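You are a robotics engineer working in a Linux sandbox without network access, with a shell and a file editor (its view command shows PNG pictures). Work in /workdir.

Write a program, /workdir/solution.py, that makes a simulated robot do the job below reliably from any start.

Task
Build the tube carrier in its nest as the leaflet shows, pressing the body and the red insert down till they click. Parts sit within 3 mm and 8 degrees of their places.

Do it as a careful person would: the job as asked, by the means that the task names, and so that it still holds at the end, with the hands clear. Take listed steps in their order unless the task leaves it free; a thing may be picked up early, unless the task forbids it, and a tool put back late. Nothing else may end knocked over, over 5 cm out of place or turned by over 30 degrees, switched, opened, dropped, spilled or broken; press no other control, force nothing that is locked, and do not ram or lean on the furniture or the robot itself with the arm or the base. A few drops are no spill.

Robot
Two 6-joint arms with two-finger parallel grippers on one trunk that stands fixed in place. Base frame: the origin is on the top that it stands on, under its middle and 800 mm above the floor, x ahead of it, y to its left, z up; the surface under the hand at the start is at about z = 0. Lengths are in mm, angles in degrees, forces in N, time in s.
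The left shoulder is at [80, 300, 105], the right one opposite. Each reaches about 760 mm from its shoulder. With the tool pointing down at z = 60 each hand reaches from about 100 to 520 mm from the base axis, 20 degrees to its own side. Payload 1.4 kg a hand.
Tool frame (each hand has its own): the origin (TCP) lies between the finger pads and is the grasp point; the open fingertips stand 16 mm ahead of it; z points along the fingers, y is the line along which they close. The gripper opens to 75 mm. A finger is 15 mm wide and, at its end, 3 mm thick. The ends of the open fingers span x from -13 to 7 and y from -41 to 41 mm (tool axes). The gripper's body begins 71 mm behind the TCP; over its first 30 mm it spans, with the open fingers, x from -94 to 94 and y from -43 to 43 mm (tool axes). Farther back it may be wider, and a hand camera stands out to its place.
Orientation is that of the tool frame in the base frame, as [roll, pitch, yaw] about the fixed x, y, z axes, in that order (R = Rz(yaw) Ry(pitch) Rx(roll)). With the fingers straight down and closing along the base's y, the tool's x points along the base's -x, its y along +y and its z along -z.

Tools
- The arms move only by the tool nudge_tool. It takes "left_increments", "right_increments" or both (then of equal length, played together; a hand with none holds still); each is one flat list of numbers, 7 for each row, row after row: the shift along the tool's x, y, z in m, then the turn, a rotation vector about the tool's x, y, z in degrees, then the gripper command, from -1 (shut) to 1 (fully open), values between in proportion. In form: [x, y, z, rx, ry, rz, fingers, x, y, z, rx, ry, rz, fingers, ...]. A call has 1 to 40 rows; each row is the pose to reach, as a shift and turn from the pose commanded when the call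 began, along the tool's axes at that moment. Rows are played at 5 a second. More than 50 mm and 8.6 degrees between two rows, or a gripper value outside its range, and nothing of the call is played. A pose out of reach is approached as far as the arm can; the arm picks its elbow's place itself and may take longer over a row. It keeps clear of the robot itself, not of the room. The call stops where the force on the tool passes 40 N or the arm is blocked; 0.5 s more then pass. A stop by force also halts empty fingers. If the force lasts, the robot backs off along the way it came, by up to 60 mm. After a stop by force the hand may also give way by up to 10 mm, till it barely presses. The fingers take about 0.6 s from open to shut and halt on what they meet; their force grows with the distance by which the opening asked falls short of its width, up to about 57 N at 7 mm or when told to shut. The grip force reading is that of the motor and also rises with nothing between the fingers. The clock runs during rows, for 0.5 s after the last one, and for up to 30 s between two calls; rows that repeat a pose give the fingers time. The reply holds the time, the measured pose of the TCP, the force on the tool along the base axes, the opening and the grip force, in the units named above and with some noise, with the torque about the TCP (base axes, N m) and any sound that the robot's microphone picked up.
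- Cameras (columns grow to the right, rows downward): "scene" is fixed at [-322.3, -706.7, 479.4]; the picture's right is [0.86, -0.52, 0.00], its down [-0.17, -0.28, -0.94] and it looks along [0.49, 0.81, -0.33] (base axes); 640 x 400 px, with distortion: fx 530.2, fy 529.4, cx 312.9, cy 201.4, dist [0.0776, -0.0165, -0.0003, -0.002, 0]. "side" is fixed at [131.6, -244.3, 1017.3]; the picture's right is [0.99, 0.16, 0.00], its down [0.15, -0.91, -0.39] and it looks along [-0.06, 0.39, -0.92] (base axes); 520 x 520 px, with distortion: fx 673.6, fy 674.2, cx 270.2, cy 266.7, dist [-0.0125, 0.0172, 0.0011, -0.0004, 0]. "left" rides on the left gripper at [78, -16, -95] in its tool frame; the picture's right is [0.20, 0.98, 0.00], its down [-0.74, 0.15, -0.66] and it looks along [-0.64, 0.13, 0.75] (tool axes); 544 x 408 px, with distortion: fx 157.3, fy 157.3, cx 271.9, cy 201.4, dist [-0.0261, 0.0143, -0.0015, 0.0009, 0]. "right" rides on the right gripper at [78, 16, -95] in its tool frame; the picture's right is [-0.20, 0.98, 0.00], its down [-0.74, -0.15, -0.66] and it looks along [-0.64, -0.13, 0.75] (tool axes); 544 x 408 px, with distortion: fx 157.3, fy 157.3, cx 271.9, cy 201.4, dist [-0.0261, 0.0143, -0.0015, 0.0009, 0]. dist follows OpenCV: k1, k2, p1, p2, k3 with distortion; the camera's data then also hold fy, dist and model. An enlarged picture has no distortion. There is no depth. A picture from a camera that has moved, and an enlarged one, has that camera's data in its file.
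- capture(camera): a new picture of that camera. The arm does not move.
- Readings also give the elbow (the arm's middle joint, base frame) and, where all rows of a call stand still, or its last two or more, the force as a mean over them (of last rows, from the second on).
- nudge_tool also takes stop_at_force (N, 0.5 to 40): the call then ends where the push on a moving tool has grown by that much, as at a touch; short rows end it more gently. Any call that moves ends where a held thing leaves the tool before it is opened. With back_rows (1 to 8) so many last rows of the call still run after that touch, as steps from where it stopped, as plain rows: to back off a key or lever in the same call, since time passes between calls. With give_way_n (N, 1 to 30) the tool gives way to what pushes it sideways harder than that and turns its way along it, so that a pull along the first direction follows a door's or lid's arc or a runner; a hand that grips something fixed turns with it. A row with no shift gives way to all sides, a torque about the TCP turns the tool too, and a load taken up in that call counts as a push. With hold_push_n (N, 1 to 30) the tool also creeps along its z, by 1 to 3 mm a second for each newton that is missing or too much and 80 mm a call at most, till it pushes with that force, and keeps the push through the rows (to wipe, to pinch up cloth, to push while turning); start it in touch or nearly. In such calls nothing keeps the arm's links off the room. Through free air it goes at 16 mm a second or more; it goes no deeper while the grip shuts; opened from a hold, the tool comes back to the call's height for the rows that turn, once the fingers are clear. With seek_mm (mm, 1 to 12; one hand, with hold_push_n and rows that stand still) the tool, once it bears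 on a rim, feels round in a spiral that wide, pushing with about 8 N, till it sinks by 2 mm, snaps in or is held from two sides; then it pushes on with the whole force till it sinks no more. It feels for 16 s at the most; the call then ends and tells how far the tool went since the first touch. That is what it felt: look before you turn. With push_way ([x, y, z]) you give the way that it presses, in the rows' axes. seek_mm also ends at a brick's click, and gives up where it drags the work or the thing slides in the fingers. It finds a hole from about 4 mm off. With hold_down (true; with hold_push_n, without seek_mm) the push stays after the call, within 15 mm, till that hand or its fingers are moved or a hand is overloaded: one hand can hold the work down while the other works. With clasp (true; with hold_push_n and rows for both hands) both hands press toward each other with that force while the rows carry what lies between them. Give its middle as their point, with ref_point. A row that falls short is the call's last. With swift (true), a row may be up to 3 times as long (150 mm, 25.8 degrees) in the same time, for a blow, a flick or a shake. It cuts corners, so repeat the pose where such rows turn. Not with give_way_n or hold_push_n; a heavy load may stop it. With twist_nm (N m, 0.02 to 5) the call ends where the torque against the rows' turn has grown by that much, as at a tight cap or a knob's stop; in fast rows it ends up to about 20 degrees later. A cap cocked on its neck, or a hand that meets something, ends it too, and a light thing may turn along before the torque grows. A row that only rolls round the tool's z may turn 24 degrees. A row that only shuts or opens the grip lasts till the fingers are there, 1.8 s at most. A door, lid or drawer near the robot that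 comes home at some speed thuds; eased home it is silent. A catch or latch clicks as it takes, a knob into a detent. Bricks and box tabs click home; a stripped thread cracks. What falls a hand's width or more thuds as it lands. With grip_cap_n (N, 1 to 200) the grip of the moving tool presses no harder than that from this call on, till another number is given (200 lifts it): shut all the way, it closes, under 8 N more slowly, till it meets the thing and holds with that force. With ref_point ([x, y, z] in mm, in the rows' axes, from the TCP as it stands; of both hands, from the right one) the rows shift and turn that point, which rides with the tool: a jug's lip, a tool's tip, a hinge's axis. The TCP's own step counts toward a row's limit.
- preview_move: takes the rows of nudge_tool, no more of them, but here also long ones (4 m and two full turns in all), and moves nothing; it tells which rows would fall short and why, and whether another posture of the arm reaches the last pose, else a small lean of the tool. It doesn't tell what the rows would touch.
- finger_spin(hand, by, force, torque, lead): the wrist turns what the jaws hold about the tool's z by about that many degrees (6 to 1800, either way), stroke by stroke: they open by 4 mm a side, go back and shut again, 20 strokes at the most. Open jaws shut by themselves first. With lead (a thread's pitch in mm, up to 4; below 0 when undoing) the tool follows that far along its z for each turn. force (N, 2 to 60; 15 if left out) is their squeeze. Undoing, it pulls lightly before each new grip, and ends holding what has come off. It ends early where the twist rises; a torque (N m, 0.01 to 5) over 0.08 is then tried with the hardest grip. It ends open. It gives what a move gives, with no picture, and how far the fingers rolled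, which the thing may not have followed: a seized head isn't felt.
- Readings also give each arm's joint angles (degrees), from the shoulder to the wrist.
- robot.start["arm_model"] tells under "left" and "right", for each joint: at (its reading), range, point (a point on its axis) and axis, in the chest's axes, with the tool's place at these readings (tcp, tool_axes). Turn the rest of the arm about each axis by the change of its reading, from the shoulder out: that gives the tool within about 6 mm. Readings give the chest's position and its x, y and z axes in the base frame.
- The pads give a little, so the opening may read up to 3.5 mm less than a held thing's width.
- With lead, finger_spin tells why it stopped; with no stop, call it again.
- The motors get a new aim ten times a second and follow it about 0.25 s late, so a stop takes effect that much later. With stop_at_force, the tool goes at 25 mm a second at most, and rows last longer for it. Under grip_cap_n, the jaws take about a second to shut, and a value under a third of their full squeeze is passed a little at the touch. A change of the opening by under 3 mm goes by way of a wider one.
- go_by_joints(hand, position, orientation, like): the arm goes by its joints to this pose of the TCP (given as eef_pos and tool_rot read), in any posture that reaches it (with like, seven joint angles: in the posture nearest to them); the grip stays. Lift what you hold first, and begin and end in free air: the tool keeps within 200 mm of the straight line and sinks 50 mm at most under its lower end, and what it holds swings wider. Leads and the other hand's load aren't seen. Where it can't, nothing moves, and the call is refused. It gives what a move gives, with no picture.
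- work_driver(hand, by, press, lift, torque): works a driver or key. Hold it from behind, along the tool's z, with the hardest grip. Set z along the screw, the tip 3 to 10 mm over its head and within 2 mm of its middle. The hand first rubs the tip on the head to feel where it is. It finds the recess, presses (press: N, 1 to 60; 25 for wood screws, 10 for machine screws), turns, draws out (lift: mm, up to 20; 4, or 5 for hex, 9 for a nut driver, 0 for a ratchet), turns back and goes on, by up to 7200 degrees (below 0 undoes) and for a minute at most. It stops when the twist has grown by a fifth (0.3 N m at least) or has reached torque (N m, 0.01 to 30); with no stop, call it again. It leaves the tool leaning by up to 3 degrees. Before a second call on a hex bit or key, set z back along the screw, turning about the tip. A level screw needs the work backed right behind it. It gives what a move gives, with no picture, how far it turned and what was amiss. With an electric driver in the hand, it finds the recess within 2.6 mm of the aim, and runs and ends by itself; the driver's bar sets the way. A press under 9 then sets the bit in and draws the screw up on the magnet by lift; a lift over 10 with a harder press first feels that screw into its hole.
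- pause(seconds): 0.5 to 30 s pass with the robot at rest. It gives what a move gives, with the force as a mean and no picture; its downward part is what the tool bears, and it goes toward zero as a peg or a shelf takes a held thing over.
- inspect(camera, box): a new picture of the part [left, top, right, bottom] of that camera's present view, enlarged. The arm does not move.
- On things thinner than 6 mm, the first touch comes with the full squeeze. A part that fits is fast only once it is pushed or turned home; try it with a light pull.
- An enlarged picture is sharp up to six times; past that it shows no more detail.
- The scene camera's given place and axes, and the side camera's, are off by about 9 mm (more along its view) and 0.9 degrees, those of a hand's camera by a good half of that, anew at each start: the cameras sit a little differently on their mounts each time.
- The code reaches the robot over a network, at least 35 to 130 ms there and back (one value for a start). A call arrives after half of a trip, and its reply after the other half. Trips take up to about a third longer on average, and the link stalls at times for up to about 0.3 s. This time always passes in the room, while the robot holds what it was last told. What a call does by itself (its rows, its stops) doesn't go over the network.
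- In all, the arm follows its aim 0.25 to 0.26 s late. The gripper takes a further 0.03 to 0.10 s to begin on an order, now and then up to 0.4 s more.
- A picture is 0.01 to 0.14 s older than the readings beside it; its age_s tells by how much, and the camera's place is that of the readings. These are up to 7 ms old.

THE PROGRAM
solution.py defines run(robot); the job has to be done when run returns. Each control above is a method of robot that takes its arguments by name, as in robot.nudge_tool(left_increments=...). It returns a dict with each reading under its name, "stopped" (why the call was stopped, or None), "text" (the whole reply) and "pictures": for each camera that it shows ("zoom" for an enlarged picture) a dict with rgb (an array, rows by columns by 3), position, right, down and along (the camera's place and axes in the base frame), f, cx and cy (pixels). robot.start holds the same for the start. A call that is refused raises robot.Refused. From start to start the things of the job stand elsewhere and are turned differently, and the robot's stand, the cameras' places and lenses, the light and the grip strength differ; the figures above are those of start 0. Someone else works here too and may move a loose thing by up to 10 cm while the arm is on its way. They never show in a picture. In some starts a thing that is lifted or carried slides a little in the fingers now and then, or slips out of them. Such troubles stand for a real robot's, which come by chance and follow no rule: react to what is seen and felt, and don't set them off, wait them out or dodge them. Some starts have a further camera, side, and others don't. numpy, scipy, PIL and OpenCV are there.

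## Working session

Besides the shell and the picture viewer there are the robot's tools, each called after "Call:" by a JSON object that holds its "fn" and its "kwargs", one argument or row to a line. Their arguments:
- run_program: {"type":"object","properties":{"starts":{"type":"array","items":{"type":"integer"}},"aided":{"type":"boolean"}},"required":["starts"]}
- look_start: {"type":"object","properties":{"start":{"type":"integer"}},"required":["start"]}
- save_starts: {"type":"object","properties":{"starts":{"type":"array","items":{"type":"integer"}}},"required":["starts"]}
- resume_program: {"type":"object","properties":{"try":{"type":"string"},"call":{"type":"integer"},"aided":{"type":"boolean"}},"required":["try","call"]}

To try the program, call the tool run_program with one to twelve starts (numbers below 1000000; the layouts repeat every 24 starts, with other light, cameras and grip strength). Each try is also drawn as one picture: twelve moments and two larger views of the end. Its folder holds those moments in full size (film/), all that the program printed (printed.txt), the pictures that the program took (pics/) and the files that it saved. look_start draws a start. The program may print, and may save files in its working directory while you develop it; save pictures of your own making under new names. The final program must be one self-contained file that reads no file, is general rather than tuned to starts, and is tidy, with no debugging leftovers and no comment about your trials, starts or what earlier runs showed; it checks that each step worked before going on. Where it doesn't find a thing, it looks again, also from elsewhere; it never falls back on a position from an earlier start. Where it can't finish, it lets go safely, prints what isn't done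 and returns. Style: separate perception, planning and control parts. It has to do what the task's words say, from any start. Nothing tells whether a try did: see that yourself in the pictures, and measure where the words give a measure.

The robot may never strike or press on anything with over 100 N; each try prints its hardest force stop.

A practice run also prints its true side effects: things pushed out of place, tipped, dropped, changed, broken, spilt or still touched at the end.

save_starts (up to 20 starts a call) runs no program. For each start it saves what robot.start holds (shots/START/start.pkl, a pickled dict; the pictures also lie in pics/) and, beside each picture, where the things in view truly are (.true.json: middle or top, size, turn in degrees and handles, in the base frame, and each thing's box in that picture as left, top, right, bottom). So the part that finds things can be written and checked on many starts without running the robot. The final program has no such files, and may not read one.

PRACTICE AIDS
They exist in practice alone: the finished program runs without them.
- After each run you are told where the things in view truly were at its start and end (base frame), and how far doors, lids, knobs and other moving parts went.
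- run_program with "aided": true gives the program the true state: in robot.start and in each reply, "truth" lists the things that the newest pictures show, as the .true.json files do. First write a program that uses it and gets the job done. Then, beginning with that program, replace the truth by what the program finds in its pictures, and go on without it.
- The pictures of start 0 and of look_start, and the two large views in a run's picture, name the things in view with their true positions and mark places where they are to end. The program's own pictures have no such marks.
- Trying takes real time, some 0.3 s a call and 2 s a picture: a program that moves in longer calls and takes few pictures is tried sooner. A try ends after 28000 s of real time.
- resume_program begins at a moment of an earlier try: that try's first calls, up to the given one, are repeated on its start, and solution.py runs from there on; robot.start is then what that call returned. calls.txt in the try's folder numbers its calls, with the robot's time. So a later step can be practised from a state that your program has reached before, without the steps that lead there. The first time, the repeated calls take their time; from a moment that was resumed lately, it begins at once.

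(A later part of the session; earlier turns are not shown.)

Call:
{"fn": "run_program", "kwargs": {
  "starts": [12,13,14,15,16,17,18,19,20,21,22,23],
  "aided": true
}}

```text
start 12: the program ran to its end; ended at 13 s after 16 calls; force stops 0; side effects: none; picture: runs/010_start12/film.png
truly, at the start (base frame, mm): ribbed carrier foot middle [188.0, 382.0, 9.0], turned -91.0 degrees; brass ballast ring middle [77.0, 151.0, 6.0], turned -34.0 degrees; blue chip capsule middle [242.0, 22.0, 6.0], turned -39.0 degrees; numbered carrier body middle [268.0, 267.0, 15.0], turned 68.0 degrees; red funnel insert middle [143.0, 221.0, 14.0], turned 56.0 degrees; blue plug middle [377.0, -293.0, 7.0], turned -90.0 degrees; red plug middle [377.0, -227.0, 7.0], turned -90.0 degrees; carrier leaflet middle [449.0, 320.0, 133.0], turned -90.0 degrees; red plug middle [377.0, -163.0, 7.0], turned -90.0 degrees; red lead middle [250.0, -195.0, 3.0]; green plug middle [377.0, -97.0, 7.0], turned -90.0 degrees; green plug middle [377.0, -33.0, 7.0], turned -90.0 degrees; green lead middle [250.0, -65.0, 3.0]
truly, at the end (base frame, mm): ribbed carrier foot middle [188.0, 382.0, 9.0], turned -91.0 degrees; brass ballast ring middle [77.0, 151.0, 6.0], turned -34.0 degrees; blue chip capsule middle [242.0, 22.0, 6.0], turned -39.0 degrees; numbered carrier body middle [268.0, 267.0, 15.0], turned 68.0 degrees; red funnel insert middle [143.0, 221.0, 14.0], turned 56.0 degrees; blue plug middle [377.0, -293.0, 7.0], turned -90.0 degrees; red plug middle [377.0, -227.0, 7.0], turned -90.0 degrees; green lead middle [250.0, -65.0, 3.0]; red plug middle [377.0, -163.0, 7.0], turned -90.0 degrees; red lead middle [250.0, -195.0, 3.0]; green plug middle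 [377.0, -97.0, 7.0], turned -90.0 degrees; green plug middle [377.0, -33.0, 7.0], turned -90.0 degrees; carrier leaflet middle [449.0, 320.0, 133.0], turned -90.0 degrees
{'foot', 'capsule', 'body', 'insert', 'ring'}

start 13: the program ran to its end; ended at 12 s after 15 calls; force stops 0; side effects: none; picture: runs/010_start13/film.png
truly, at the start (base frame, mm): ribbed carrier foot middle [221.0, 174.0, 9.0], turned 178.0 degrees; brass ballast ring middle [50.0, 174.0, 6.0], turned -54.0 degrees; blue chip capsule middle [0.0, 138.0, 6.0], turned 61.0 degrees; numbered carrier body middle [290.0, 19.0, 15.0], turned -60.0 degrees; red funnel insert middle [104.0, 75.0, 14.0], turned -82.0 degrees; carrier leaflet middle [387.0, 344.0, 133.0], turned -94.0 degrees; red plug middle [377.0, -327.0, 7.0], turned -90.0 degrees; red plug middle [377.0, -263.0, 7.0], turned -90.0 degrees; blue plug middle [377.0, -393.0, 7.0], turned -90.0 degrees; green plug middle [377.0, -197.0, 7.0], turned -90.0 degrees; red lead middle [250.0, -295.0, 3.0]; green plug middle [377.0, -133.0, 7.0], turned -90.0 degrees; green lead middle [250.0, -165.0, 3.0]
truly, at the end (base frame, mm): ribbed carrier foot middle [221.0, 174.0, 9.0], turned 178.0 degrees; brass ballast ring middle [50.0, 174.0, 6.0], turned -54.0 degrees; blue chip capsule middle [0.0, 138.0, 6.0], turned 61.0 degrees; numbered carrier body middle [290.0, 19.0, 15.0], turned -60.0 degrees; red funnel insert middle [104.0, 75.0, 14.0], turned -82.0 degrees; red plug middle [377.0, -327.0, 7.0], turned -90.0 degrees; red plug middle [377.0, -263.0, 7.0], turned -90.0 degrees; blue plug middle [377.0, -393.0, 7.0], turned -90.0 degrees; green plug middle [377.0, -197.0, 7.0], turned -90.0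 degrees; red lead middle [250.0, -295.0, 3.0]; green plug middle [377.0, -133.0, 7.0], turned -90.0 degrees; green lead middle [250.0, -165.0, 3.0]; carrier leaflet middle [387.0, 344.0, 133.0], turned -94.0 degrees
{'foot', 'ring', 'insert', 'capsule'}

start 14: the program ran to its end; ended at 12 s after 15 calls; force stops 0; side effects: none; picture: runs/010_start14/film.png
truly, at the start (base frame, mm): ribbed carrier foot middle [90.0, 126.0, 9.0], turned 58.0 degrees; brass ballast ring middle [117.0, 38.0, 6.0], turned 148.0 degrees; blue chip capsule middle [108.0, -125.0, 6.0], turned -113.0 degrees; numbered carrier body middle [224.0, 280.0, 15.0], turned 42.0 degrees; red funnel insert middle [222.0, 174.0, 14.0], turned 119.0 degrees; red plug middle [377.0, -277.0, 7.0], turned -90.0 degrees; blue plug middle [377.0, -343.0, 7.0], turned -90.0 degrees; red plug middle [377.0, -213.0, 7.0], turned -90.0 degrees; carrier leaflet middle [444.0, 206.0, 133.0], turned -92.0 degrees; green plug middle [377.0, -147.0, 7.0], turned -90.0 degrees; red lead middle [250.0, -245.0, 3.0]; green plug middle [377.0, -83.0, 7.0], turned -90.0 degrees; green lead middle [250.0, -115.0, 3.0]
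truly, at the end (base frame, mm): ribbed carrier foot middle [90.0, 126.0, 9.0], turned 58.0 degrees; brass ballast ring middle [117.0, 38.0, 6.0], turned 148.0 degrees; blue chip capsule middle [108.0, -125.0, 6.0], turned -113.0 degrees; numbered carrier body middle [224.0, 280.0, 15.0], turned 42.0 degrees; red funnel insert middle [222.0, 174.0, 14.0], turned 119.0 degrees; red plug middle [377.0, -277.0, 7.0], turned -90.0 degrees; blue plug middle [377.0, -343.0, 7.0], turned -90.0 degrees; red plug middle [377.0, -213.0, 7.0], turned -90.0 degrees; green lead middle [250.0, -115.0, 3.0]; green plug middle [377.0, -147.0, 7.0], turned -90.0 degrees; red lead middle [250.0, -245.0, 3.0]; green plug middle [377.0, -83.0, 7.0], turned -90.0 degrees; carrier leaflet middle [444.0, 206.0, 133.0], turned -92.0 degrees
{'ring', 'body', 'insert', 'foot'}

start 15: the program ran to its end; ended at 12 s after 16 calls; force stops 0; side effects: none; picture: runs/010_start15/film.png
truly, at the start (base frame, mm): ribbed carrier foot middle [289.0, 200.0, 9.0], turned -156.0 degrees; brass ballast ring middle [165.0, 242.0, 6.0], turned 101.0 degrees; blue chip capsule middle [315.0, 129.0, 6.0], turned 68.0 degrees; numbered carrier body middle [294.0, 80.0, 15.0], turned -175.0 degrees; red funnel insert middle [272.0, 139.0, 14.0], turned 42.0 degrees; blue plug middle [377.0, -293.0, 7.0], turned -90.0 degrees; red plug middle [377.0, -227.0, 7.0], turned -90.0 degrees; carrier leaflet middle [471.0, 269.0, 133.0], turned -83.0 degrees; red plug middle [377.0, -163.0, 7.0], turned -90.0 degrees; red lead middle [250.0, -195.0, 3.0]; green plug middle [377.0, -97.0, 7.0], turned -90.0 degrees; green plug middle [377.0, -33.0, 7.0], turned -90.0 degrees;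 green lead middle [250.0, -65.0, 3.0]
truly, at the end (base frame, mm): ribbed carrier foot middle [289.0, 200.0, 9.0], turned -156.0 degrees; brass ballast ring middle [165.0, 242.0, 6.0], turned 101.0 degrees; blue chip capsule middle [315.0, 129.0, 6.0], turned 68.0 degrees; numbered carrier body middle [294.0, 80.0, 15.0], turned -175.0 degrees; red funnel insert middle [272.0, 139.0, 14.0], turned 42.0 degrees; blue plug middle [377.0, -293.0, 7.0], turned -90.0 degrees; red plug middle [377.0, -227.0, 7.0], turned -90.0 degrees; green lead middle [250.0, -65.0, 3.0]; red plug middle [377.0, -163.0, 7.0], turned -90.0 degrees; red lead middle [250.0, -195.0, 3.0]; green plug middle [377.0, -97.0, 7.0], turned -90.0 degrees; green plug middle [377.0, -33.0, 7.0], turned -90.0 degrees; carrier leaflet middle [471.0, 269.0, 133.0], turned -83.0 degrees
{'ring', 'body', 'capsule', 'foot', 'insert'}

start 16: the program ran to its end; ended at 15 s after 15 calls; force stops 0; side effects: none; picture: runs/010_start16/film.png
truly, at the start (base frame, mm): ribbed carrier foot middle [130.0, 439.0, 9.0], turned -89.0 degrees; brass ballast ring middle [167.0, 502.0, 6.0], turned 157.0 degrees; blue chip capsule middle [277.0, 194.0, 6.0], turned 92.0 degrees; numbered carrier body middle [259.0, 308.0, 15.0], turned -85.0 degrees; red funnel insert middle [226.0, 162.0, 14.0], turned 109.0 degrees; blue plug middle [377.0, -193.0, 7.0], turned -90.0 degrees; red plug middle [377.0, -127.0, 7.0], turned -90.0 degrees; red plug middle [377.0, -63.0, 7.0], turned -90.0 degrees; red lead middle [250.0, -95.0, 3.0]; green plug middle [377.0, 3.0, 7.0], turned -90.0 degrees; carrier leaflet middle [449.0, 475.0, 133.0], turned -84.0 degrees; green plug middle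 [377.0, 67.0, 7.0], turned -90.0 degrees; green lead middle [250.0, 35.0, 3.0]
truly, at the end (base frame, mm): ribbed carrier foot middle [130.0, 439.0, 9.0], turned -89.0 degrees; brass ballast ring middle [167.0, 502.0, 6.0], turned 157.0 degrees; blue chip capsule middle [277.0, 194.0, 6.0], turned 92.0 degrees; numbered carrier body middle [259.0, 308.0, 15.0], turned -85.0 degrees; red funnel insert middle [226.0, 162.0, 14.0], turned 109.0 degrees; green lead middle [250.0, 35.0, 3.0]; blue plug middle [377.0, -193.0, 7.0], turned -90.0 degrees; red lead middle [250.0, -95.0, 3.0]; red plug middle [377.0, -127.0, 7.0], turned -90.0 degrees; green plug middle [377.0, 3.0, 7.0], turned -90.0 degrees; green plug middle [377.0, 67.0, 7.0], turned -90.0 degrees; red plug middle [377.0, -63.0, 7.0], turned -90.0 degrees
{'insert', 'body', 'capsule', 'foot'}

start 17: the program ran to its end; ended at 12 s after 15 calls; force stops 0; side effects: none; picture: runs/010_start17/film.png
truly, at the start (base frame, mm): ribbed carrier foot middle [110.0, 99.0, 9.0], turned 20.0 degrees; brass ballast ring middle [134.0, -100.0, 6.0], turned 119.0 degrees; blue chip capsule middle [109.0, -18.0, 6.0], turned 16.0 degrees; numbered carrier body middle [148.0, 197.0, 15.0], turned -115.0 degrees; red funnel insert middle [256.0, 95.0, 14.0], turned -148.0 degrees; red plug middle [377.0, -327.0, 7.0], turned -90.0 degrees; red plug middle [377.0, -263.0, 7.0], turned -90.0 degrees; blue plug middle [377.0, -393.0, 7.0], turned -90.0 degrees; green plug middle [377.0, -197.0, 7.0], turned -90.0 degrees; carrier leaflet middle [447.0, 228.0, 133.0], turned -88.0 degrees; red lead middle [250.0, -295.0, 3.0]; green plug middle [377.0, -133.0, 7.0], turned -90.0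 degrees; green lead middle [250.0, -165.0, 3.0]
truly, at the end (base frame, mm): ribbed carrier foot middle [110.0, 99.0, 9.0], turned 20.0 degrees; brass ballast ring middle [134.0, -100.0, 6.0], turned 119.0 degrees; blue chip capsule middle [109.0, -18.0, 6.0], turned 16.0 degrees; numbered carrier body middle [148.0, 197.0, 15.0], turned -115.0 degrees; red funnel insert middle [256.0, 95.0, 14.0], turned -148.0 degrees; red plug middle [377.0, -327.0, 7.0], turned -90.0 degrees; red plug middle [377.0, -263.0, 7.0], turned -90.0 degrees; blue plug middle [377.0, -393.0, 7.0], turned -90.0 degrees; green plug middle [377.0, -197.0, 7.0], turned -90.0 degrees; red lead middle [250.0, -295.0, 3.0]; green plug middle [377.0, -133.0, 7.0], turned -90.0 degrees; green lead middle [250.0, -165.0, 3.0]; carrier leaflet middle [447.0, 228.0, 133.0], turned -88.0 degrees
{'insert', 'foot', 'capsule', 'body'}

start 18: the program ran to its end; ended at 13 s after 15 calls; force stops 0; side effects: none; picture: runs/010_start18/film.png
truly, at the start (base frame, mm): ribbed carrier foot middle [229.0, 154.0, 9.0], turned -48.0 degrees; brass ballast ring middle [314.0, 7.0, 6.0], turned -154.0 degrees; blue chip capsule middle [243.0, 57.0, 6.0], turned -59.0 degrees; numbered carrier body middle [230.0, 253.0, 15.0], turned -170.0 degrees; red funnel insert middle [21.0, 156.0, 14.0], turned -178.0 degrees; red plug middle [377.0, -327.0, 7.0], turned -90.0 degrees; red plug middle [377.0, -263.0, 7.0], turned -90.0 degrees; blue plug middle [377.0, -393.0, 7.0], turned -90.0 degrees; green plug middle [377.0, -197.0, 7.0], turned -90.0 degrees; red lead middle [250.0, -295.0, 3.0]; green plug middle [377.0, -133.0, 7.0], turned -90.0 degrees; carrier leaflet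 middle [481.0, 184.0, 133.0], turned -83.0 degrees; green lead middle [250.0, -165.0, 3.0]
truly, at the end (base frame, mm): ribbed carrier foot middle [229.0, 154.0, 9.0], turned -48.0 degrees; brass ballast ring middle [314.0, 7.0, 6.0], turned -154.0 degrees; blue chip capsule middle [243.0, 57.0, 6.0], turned -59.0 degrees; numbered carrier body middle [230.0, 253.0, 15.0], turned -170.0 degrees; red funnel insert middle [21.0, 156.0, 14.0], turned -178.0 degrees; red plug middle [377.0, -327.0, 7.0], turned -90.0 degrees; red plug middle [377.0, -263.0, 7.0], turned -90.0 degrees; blue plug middle [377.0, -393.0, 7.0], turned -90.0 degrees; green plug middle [377.0, -197.0, 7.0], turned -90.0 degrees; red lead middle [250.0, -295.0, 3.0]; green plug middle [377.0, -133.0, 7.0], turned -90.0 degrees; green lead middle [250.0, -165.0, 3.0]; carrier leaflet middle [481.0, 184.0, 133.0], turned -83.0 degrees
{'foot', 'capsule', 'body', 'insert'}

start 19: the program ran to its end; ended at 11 s after 16 calls; force stops 0; side effects: none; picture: runs/010_start19/film.png
truly, at the start (base frame, mm): ribbed carrier foot middle [249.0, 294.0, 9.0], turned 102.0 degrees; brass ballast ring middle [158.0, 224.0, 6.0], turned 104.0 degrees; blue chip capsule middle [244.0, 147.0, 6.0], turned -10.0 degrees; numbered carrier body middle [208.0, 219.0, 15.0], turned 102.0 degrees; red funnel insert middle [241.0, 94.0, 14.0], turned -170.0 degrees; red plug middle [377.0, -277.0, 7.0], turned -90.0 degrees; blue plug middle [377.0, -343.0, 7.0], turned -90.0 degrees; red plug middle [377.0, -213.0, 7.0], turned -90.0 degrees; carrier leaflet middle [461.0, 254.0, 133.0], turned -86.0 degrees; green plug middle [377.0, -147.0, 7.0], turned -90.0 degrees;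 red lead middle [250.0, -245.0, 3.0]; green plug middle [377.0, -83.0, 7.0], turned -90.0 degrees; green lead middle [250.0, -115.0, 3.0]
truly, at the end (base frame, mm): ribbed carrier foot middle [249.0, 294.0, 9.0], turned 102.0 degrees; brass ballast ring middle [158.0, 224.0, 6.0], turned 104.0 degrees; blue chip capsule middle [244.0, 147.0, 6.0], turned -10.0 degrees; numbered carrier body middle [208.0, 219.0, 15.0], turned 102.0 degrees; red funnel insert middle [241.0, 94.0, 14.0], turned -170.0 degrees; red plug middle [377.0, -277.0, 7.0], turned -90.0 degrees; blue plug middle [377.0, -343.0, 7.0], turned -90.0 degrees; red plug middle [377.0, -213.0, 7.0], turned -90.0 degrees; green lead middle [250.0, -115.0, 3.0]; green plug middle [377.0, -147.0, 7.0], turned -90.0 degrees; red lead middle [250.0, -245.0, 3.0]; green plug middle [377.0, -83.0, 7.0], turned -90.0 degrees; carrier leaflet middle [461.0, 254.0, 133.0], turned -86.0 degrees
{'ring', 'foot', 'insert', 'body', 'capsule'}

start 20: the program ran to its end; ended at 12 s after 14 calls; force stops 0; side effects: none; picture: runs/010_start20/film.png
truly, at the start (base frame, mm): ribbed carrier foot middle [206.0, 249.0, 9.0], turned 36.0 degrees; brass ballast ring middle [190.0, 110.0, 6.0], turned 147.0 degrees; blue chip capsule middle [259.0, -15.0, 6.0], turned -151.0 degrees; numbered carrier body middle [145.0, 165.0, 15.0], turned 48.0 degrees; red funnel insert middle [59.0, -134.0, 14.0], turned 129.0 degrees; carrier leaflet middle [394.0, 211.0, 133.0], turned -89.0 degrees; red plug middle [327.0, -327.0, 7.0], turned -90.0 degrees; red plug middle [327.0, -263.0, 7.0], turned -90.0 degrees; blue plug middle [327.0, -393.0, 7.0], turned -90.0 degrees; green plug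 middle [327.0, -197.0, 7.0], turned -90.0 degrees; red lead middle [200.0, -295.0, 3.0]; green plug middle [327.0, -133.0, 7.0], turned -90.0 degrees; green lead middle [200.0, -165.0, 3.0]
truly, at the end (base frame, mm): ribbed carrier foot middle [206.0, 249.0, 9.0], turned 36.0 degrees; brass ballast ring middle [190.0, 110.0, 6.0], turned 147.0 degrees; blue chip capsule middle [259.0, -15.0, 6.0], turned -151.0 degrees; numbered carrier body middle [145.0, 165.0, 15.0], turned 48.0 degrees; red funnel insert middle [59.0, -134.0, 14.0], turned 129.0 degrees; red plug middle [327.0, -327.0, 7.0], turned -90.0 degrees; red plug middle [327.0, -263.0, 7.0], turned -90.0 degrees; blue plug middle [327.0, -393.0, 7.0], turned -90.0 degrees; green plug middle [327.0, -197.0, 7.0], turned -90.0 degrees; red lead middle [200.0, -295.0, 3.0]; green lead middle [200.0, -165.0, 3.0]; green plug middle [327.0, -133.0, 7.0], turned -90.0 degrees; carrier leaflet middle [394.0, 211.0, 133.0], turned -89.0 degrees
{'body', 'foot', 'ring'}

start 21: the program ran to its end; ended at 13 s after 16 calls; force stops 0; side effects: none; picture: runs/010_start21/film.png
truly, at the start (base frame, mm): ribbed carrier foot middle [144.0, 50.0, 9.0], turned -58.0 degrees; brass ballast ring middle [250.0, 39.0, 6.0], turned -163.0 degrees; blue chip capsule middle [228.0, 260.0, 6.0], turned 178.0 degrees; numbered carrier body middle [264.0, 98.0, 15.0], turned 42.0 degrees; red funnel insert middle [219.0, 343.0, 14.0], turned -12.0 degrees; blue plug middle [377.0, -293.0, 7.0], turned -90.0 degrees; red plug middle [377.0, -227.0, 7.0], turned -90.0 degrees; carrier leaflet middle [412.0, 392.0, 133.0], turned -86.0 degrees; red plug middle [377.0, -163.0, 7.0], turned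 -90.0 degrees; red lead middle [250.0, -195.0, 3.0]; green plug middle [377.0, -97.0, 7.0], turned -90.0 degrees; green plug middle [377.0, -33.0, 7.0], turned -90.0 degrees; green lead middle [250.0, -65.0, 3.0]
truly, at the end (base frame, mm): ribbed carrier foot middle [144.0, 50.0, 9.0], turned -58.0 degrees; brass ballast ring middle [250.0, 39.0, 6.0], turned -163.0 degrees; blue chip capsule middle [228.0, 260.0, 6.0], turned 178.0 degrees; numbered carrier body middle [264.0, 98.0, 15.0], turned 42.0 degrees; red funnel insert middle [219.0, 343.0, 14.0], turned -12.0 degrees; blue plug middle [377.0, -293.0, 7.0], turned -90.0 degrees; red plug middle [377.0, -227.0, 7.0], turned -90.0 degrees; green lead middle [250.0, -65.0, 3.0]; red plug middle [377.0, -163.0, 7.0], turned -90.0 degrees; red lead middle [250.0, -195.0, 3.0]; green plug middle [377.0, -97.0, 7.0], turned -90.0 degrees; green plug middle [377.0, -33.0, 7.0], turned -90.0 degrees
{'ring', 'foot', 'capsule', 'insert', 'body'}

start 22: the program ran to its end; ended at 13 s after 16 calls; force stops 0; side effects: none; picture: runs/010_start22/film.png
truly, at the start (base frame, mm): ribbed carrier foot middle [91.0, 96.0, 9.0], turned 89.0 degrees; brass ballast ring middle [254.0, 407.0, 6.0], turned -145.0 degrees; blue chip capsule middle [39.0, 153.0, 6.0], turned -140.0 degrees; numbered carrier body middle [250.0, 211.0, 15.0], turned 49.0 degrees; red funnel insert middle [182.0, 235.0, 14.0], turned 85.0 degrees; blue plug middle [377.0, -293.0, 7.0], turned -90.0 degrees; red plug middle [377.0, -227.0, 7.0], turned -90.0 degrees; carrier leaflet middle [449.0, 320.0, 133.0], turned -90.0 degrees; red plug middle [377.0, -163.0, 7.0], turned -90.0 degrees; red lead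 middle [250.0, -195.0, 3.0]; green plug middle [377.0, -97.0, 7.0], turned -90.0 degrees; green plug middle [377.0, -33.0, 7.0], turned -90.0 degrees; green lead middle [250.0, -65.0, 3.0]
truly, at the end (base frame, mm): ribbed carrier foot middle [91.0, 96.0, 9.0], turned 89.0 degrees; brass ballast ring middle [254.0, 407.0, 6.0], turned -145.0 degrees; blue chip capsule middle [39.0, 153.0, 6.0], turned -140.0 degrees; numbered carrier body middle [250.0, 211.0, 15.0], turned 49.0 degrees; red funnel insert middle [182.0, 235.0, 14.0], turned 85.0 degrees; blue plug middle [377.0, -293.0, 7.0], turned -90.0 degrees; red plug middle [377.0, -227.0, 7.0], turned -90.0 degrees; green lead middle [250.0, -65.0, 3.0]; red plug middle [377.0, -163.0, 7.0], turned -90.0 degrees; red lead middle [250.0, -195.0, 3.0]; green plug middle [377.0, -97.0, 7.0], turned -90.0 degrees; green plug middle [377.0, -33.0, 7.0], turned -90.0 degrees; carrier leaflet middle [449.0, 320.0, 133.0], turned -90.0 degrees
{'capsule', 'body', 'ring', 'foot', 'insert'}

start 23: the program ran to its end; ended at 12 s after 15 calls; force stops 0; side effects: none; picture: runs/010_start23/film.png
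truly, at the start (base frame, mm): ribbed carrier foot middle [146.0, 247.0, 9.0], turned 140.0 degrees; brass ballast ring middle [93.0, 68.0, 6.0], turned 48.0 degrees; blue chip capsule middle [115.0, -79.0, 6.0], turned -96.0 degrees; numbered carrier body middle [81.0, 167.0, 15.0], turned 79.0 degrees; red funnel insert middle [138.0, 149.0, 14.0], turned -17.0 degrees; red plug middle [377.0, -327.0, 7.0], turned -90.0 degrees; red plug middle [377.0, -263.0, 7.0], turned -90.0 degrees; carrier leaflet middle [422.0, 237.0, 133.0], turned -83.0 degrees; blue plug middle [377.0, -393.0, 7.0], turned -90.0 degrees; green plug middle [377.0, -197.0, 7.0], turned -90.0 degrees; red lead middle [250.0, -295.0, 3.0]; green plug middle [377.0, -133.0, 7.0], turned -90.0 degrees; green lead middle [250.0, -165.0, 3.0]
truly, at the end (base frame, mm): ribbed carrier foot middle [146.0, 247.0, 9.0], turned 140.0 degrees; brass ballast ring middle [93.0, 68.0, 6.0], turned 48.0 degrees; blue chip capsule middle [115.0, -79.0, 6.0], turned -96.0 degrees; numbered carrier body middle [81.0, 167.0, 15.0], turned 79.0 degrees; red funnel insert middle [138.0, 149.0, 14.0], turned -17.0 degrees; red plug middle [377.0, -327.0, 7.0], turned -90.0 degrees; red plug middle [377.0, -263.0, 7.0], turned -90.0 degrees; blue plug middle [377.0, -393.0, 7.0], turned -90.0 degrees; green plug middle [377.0, -197.0, 7.0], turned -90.0 degrees; red lead middle [250.0, -295.0, 3.0]; green plug middle [377.0, -133.0, 7.0], turned -90.0 degrees; green lead middle [250.0, -165.0, 3.0]; carrier leaflet middle [422.0, 237.0, 133.0], turned -83.0 degrees
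{'body', 'insert', 'foot', 'ring'}
```

```bash
cd /workdir; ls; ls dev runs; cat dev/kin.py dev/lib0.py
```

```text
dev
pics
runs
shots
solution.py
start0
dev:
a.png
apex.pkl
b.png
c.png
e1.py
e2.py
e3.py
e4.py
e5.py
fing.py
fing2.py
fing3.py
fit0.py
geo.py
kin.py
lib0.py
sheet_left_0.png
sheet_left_1.png
sheet_scene_0.png
sheet_scene_1.png
sheet_side_0.png
sheet_side_1.png

runs:
003_start4
004_start4
005_start4
006_start4
007_start4
008_start4
009_start0
009_start1
009_start10
009_start11
009_start2
009_start3
009_start4
009_start5
009_start6
009_start7
009_start8
009_start9
010_start12
010_start13
010_start14
010_start15
010_start16
010_start17
010_start18
010_start19
010_start20
010_start21
010_start22
010_start23
import numpy as np
from scipy.spatial.transform import Rotation as Rot

def rot(axis, deg):
    return Rot.from_rotvec(np.asarray(axis, float) * np.radians(deg)).as_matrix()

def rpy(a):
    return Rot.from_euler('xyz', a, degrees=True).as_matrix()

class Kin:
    def __init__(self, model, chest):
        keep = [i for i, a in enumerate(model['axis']) if np.linalg.norm(a) > 0.5]
        self.keep = keep
        self.at = np.array(model['at'])[keep]
        self.range = np.array(model['range'])[keep]
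        self.point = np.array(model['point'])[keep] + chest
        ax = np.array(model['axis'])[keep]
        self.axis = ax / np.linalg.norm(ax, axis=1)[:, None]
        self.tcp = np.array(model['tcp']) + chest
        u, _, vt = np.linalg.svd(np.array(model['tool_axes']).T)
        self.R = u @ vt

    def fk(self, q, full=False):
        R = np.eye(3); t = np.zeros(3); pts = []; axs = []
        for i in range(6):
            pts.append(R @ self.point[i] + t); axs.append(R @ self.axis[i])
            Ri = rot(self.axis[i], q[i] - self.at[i])
            t = R @ (self.point[i] - Ri @ self.point[i]) + t
            R = R @ Ri
        p = R @ self.tcp + t
        if full:
            return p, R @ self.R, np.array(pts), np.array(axs)
        return p, R @ self.R

    def ik(self, p, R, q0):
        q = np.array(q0, float)
        for _ in range(60):
            pc, Rc, pts, axs = self.fk(q, True)
            e = np.r_[p - pc, 200 * Rot.from_matrix(R @ Rc.T).as_rotvec()]
            if np.linalg.norm(e) < 0.05:
                break
            J = np.vstack([np.cross(axs, pc - pts).T, 200 * axs.T])
            d = np.degrees(np.linalg.solve(J.T @ J + 25 * np.eye(6), J.T @ e))
            d *= min(1, 25 / max(np.abs(d).max(), 1e-9))
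            q = np.clip(q + d, self.range[:, 0], self.range[:, 1])
        return q, np.linalg.norm(e)
import pickle
np.set_printoptions(precision=2, suppress=True, linewidth=200)
LOG = []
class Rec:
    def __init__(self, robot):
        self.robot = robot; self.start = robot.start; self.Refused = robot.Refused
        LOG.append(('start', {}, robot.start))
    def __getattr__(self, name):
        def f(**kw):
            r = getattr(self.robot, name)(**kw)
            LOG.append((name, kw, r))
            return r
        return f
def dump():
    pickle.dump(LOG, open('log.pkl', 'wb'))

def down(h, tilt=0.0):
    return rot([0, 0, 1], h) @ rot([0, 1, 0], -tilt) @ np.diag([-1, 1, -1.])

class Arm:
    def __init__(self, robot, side):
        self.robot = robot; self.side = side
        s = robot.start
        self.kin = Kin(s['arm_model'][side], np.array(s['chest position']))
        self.read(s)
        self.cp, self.cR = self.p.copy(), self.R.copy()
        self.grip = 1.0
    def read(self, r):
        self.last = r
        self.p = np.array(r[self.side + '_eef_pos']); self.R = rpy(r[self.side + '_tool_rot'])
        self.q = np.array(r[self.side + '_joint angles'])[self.kin.keep]
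        self.F = np.array(r[self.side + '_wrist_force'])
        self.opening = r[self.side + '_opening']
    def solve(self, p, R):
        base = self.kin.point[0]
        h = np.degrees(np.arctan2(p[1] - base[1], p[0] - base[0]))
        hx = np.degrees(np.arctan2(-R[0, 1], R[1, 1]))
        q0 = np.array([h * self.kin.axis[0][2], 10, 110, 60, 90, ((hx - h + 180) % 360 - 180) * self.kin.axis[5][2]])
        return self.kin.ik(np.array(p, float), R, q0)
    def play(self, poses, **kw):
        for i in range(0, len(poses), 40):
            rows = []
            for p, R, g in poses[i:i + 40]:
                rows += list(self.cR.T @ (p - self.cp) / 1000) + list(Rot.from_matrix(self.cR.T @ R).as_rotvec(degrees=True)) + [g]
            r = self.robot.nudge_tool(**{self.side + '_increments': [float(x) for x in rows]}, **kw)
            self.cp, self.cR, self.grip = p, R, g
            self.read(r)
        return r
    def line(self, p, R=None, g=None, step=30, hold=0, **kw):
        p = np.array(p, float); R = self.cR if R is None else R; g = self.grip if g is None else g
        rv = Rot.from_matrix(self.cR.T @ R).as_rotvec()
        n = max(1, int(np.ceil(max(np.linalg.norm(p - self.cp) / step, np.degrees(np.linalg.norm(rv)) / 7))))
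        poses = [(self.cp + (p - self.cp) * k / n, self.cR @ Rot.from_rotvec(rv * k / n).as_matrix(), g) for k in range(1, n + 1)]
        return self.play(poses + [poses[-1]] * hold, **kw)
    def swing(self, p, R, g=None, hold=0):
        g = self.grip if g is None else g
        qa, _ = self.solve(self.cp, self.cR); qb, e = self.solve(p, R)
        assert e < 1, (p, qb, e)
        n = 1
        while True:
            poses = [(*self.kin.fk(qa + (qb - qa) * k / n), g) for k in range(n + 1)]
            if all(np.linalg.norm(a[0] - b[0]) < 40 and np.degrees(Rot.from_matrix(a[1].T @ b[1]).magnitude()) < 7.5 for a, b in zip(poses, poses[1:])):
                break
            n += 1
        return self.play(poses[1:] + [poses[-1]] * hold)
    def show(self, tag=''):
        print(tag, 't', self.last['time'], 'cmd', self.cp, 'err', self.p - self.cp, 'rot', Rot.from_matrix(self.R @ self.cR.T).as_rotvec(degrees=True), 'F', self.F, 'op', self.opening, self.last['stopped'])
import cv2
def project(pic, P):
    P = np.atleast_2d(np.array(P, float)) - pic['position']
    x = P @ pic['right'] / (P @ pic['along']); y = P @ pic['down'] / (P @ pic['along'])
    d = pic.get('dist')
    if d is not None:
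        r2 = x * x + y * y; k = 1 + d[0] * r2 + d[1] * r2 * r2
        x, y = x * k + 2 * d[2] * x * y + d[3] * (r2 + 2 * x * x), y * k + d[2] * (r2 + 2 * y * y) + 2 * d[3] * x * y
    return np.stack([pic['f'] * x + pic['cx'], pic.get('fy', pic['f']) * y + pic['cy']], -1)
def zoom_at(robot, cam, uv, k):
    w, h = 544 / k, 408 / k
    x = float(np.clip(uv[0] - w / 2, 0, 544 - w)); y = float(np.clip(uv[1] - h / 2, 0, 408 - h))
    return robot.inspect(camera=cam, box=[int(round(x)), int(round(y)), int(round(x + w)), int(round(y + h))])
def head(p):
    return np.degrees(np.arctan2(p[1] - 300, p[0] - 60))
```

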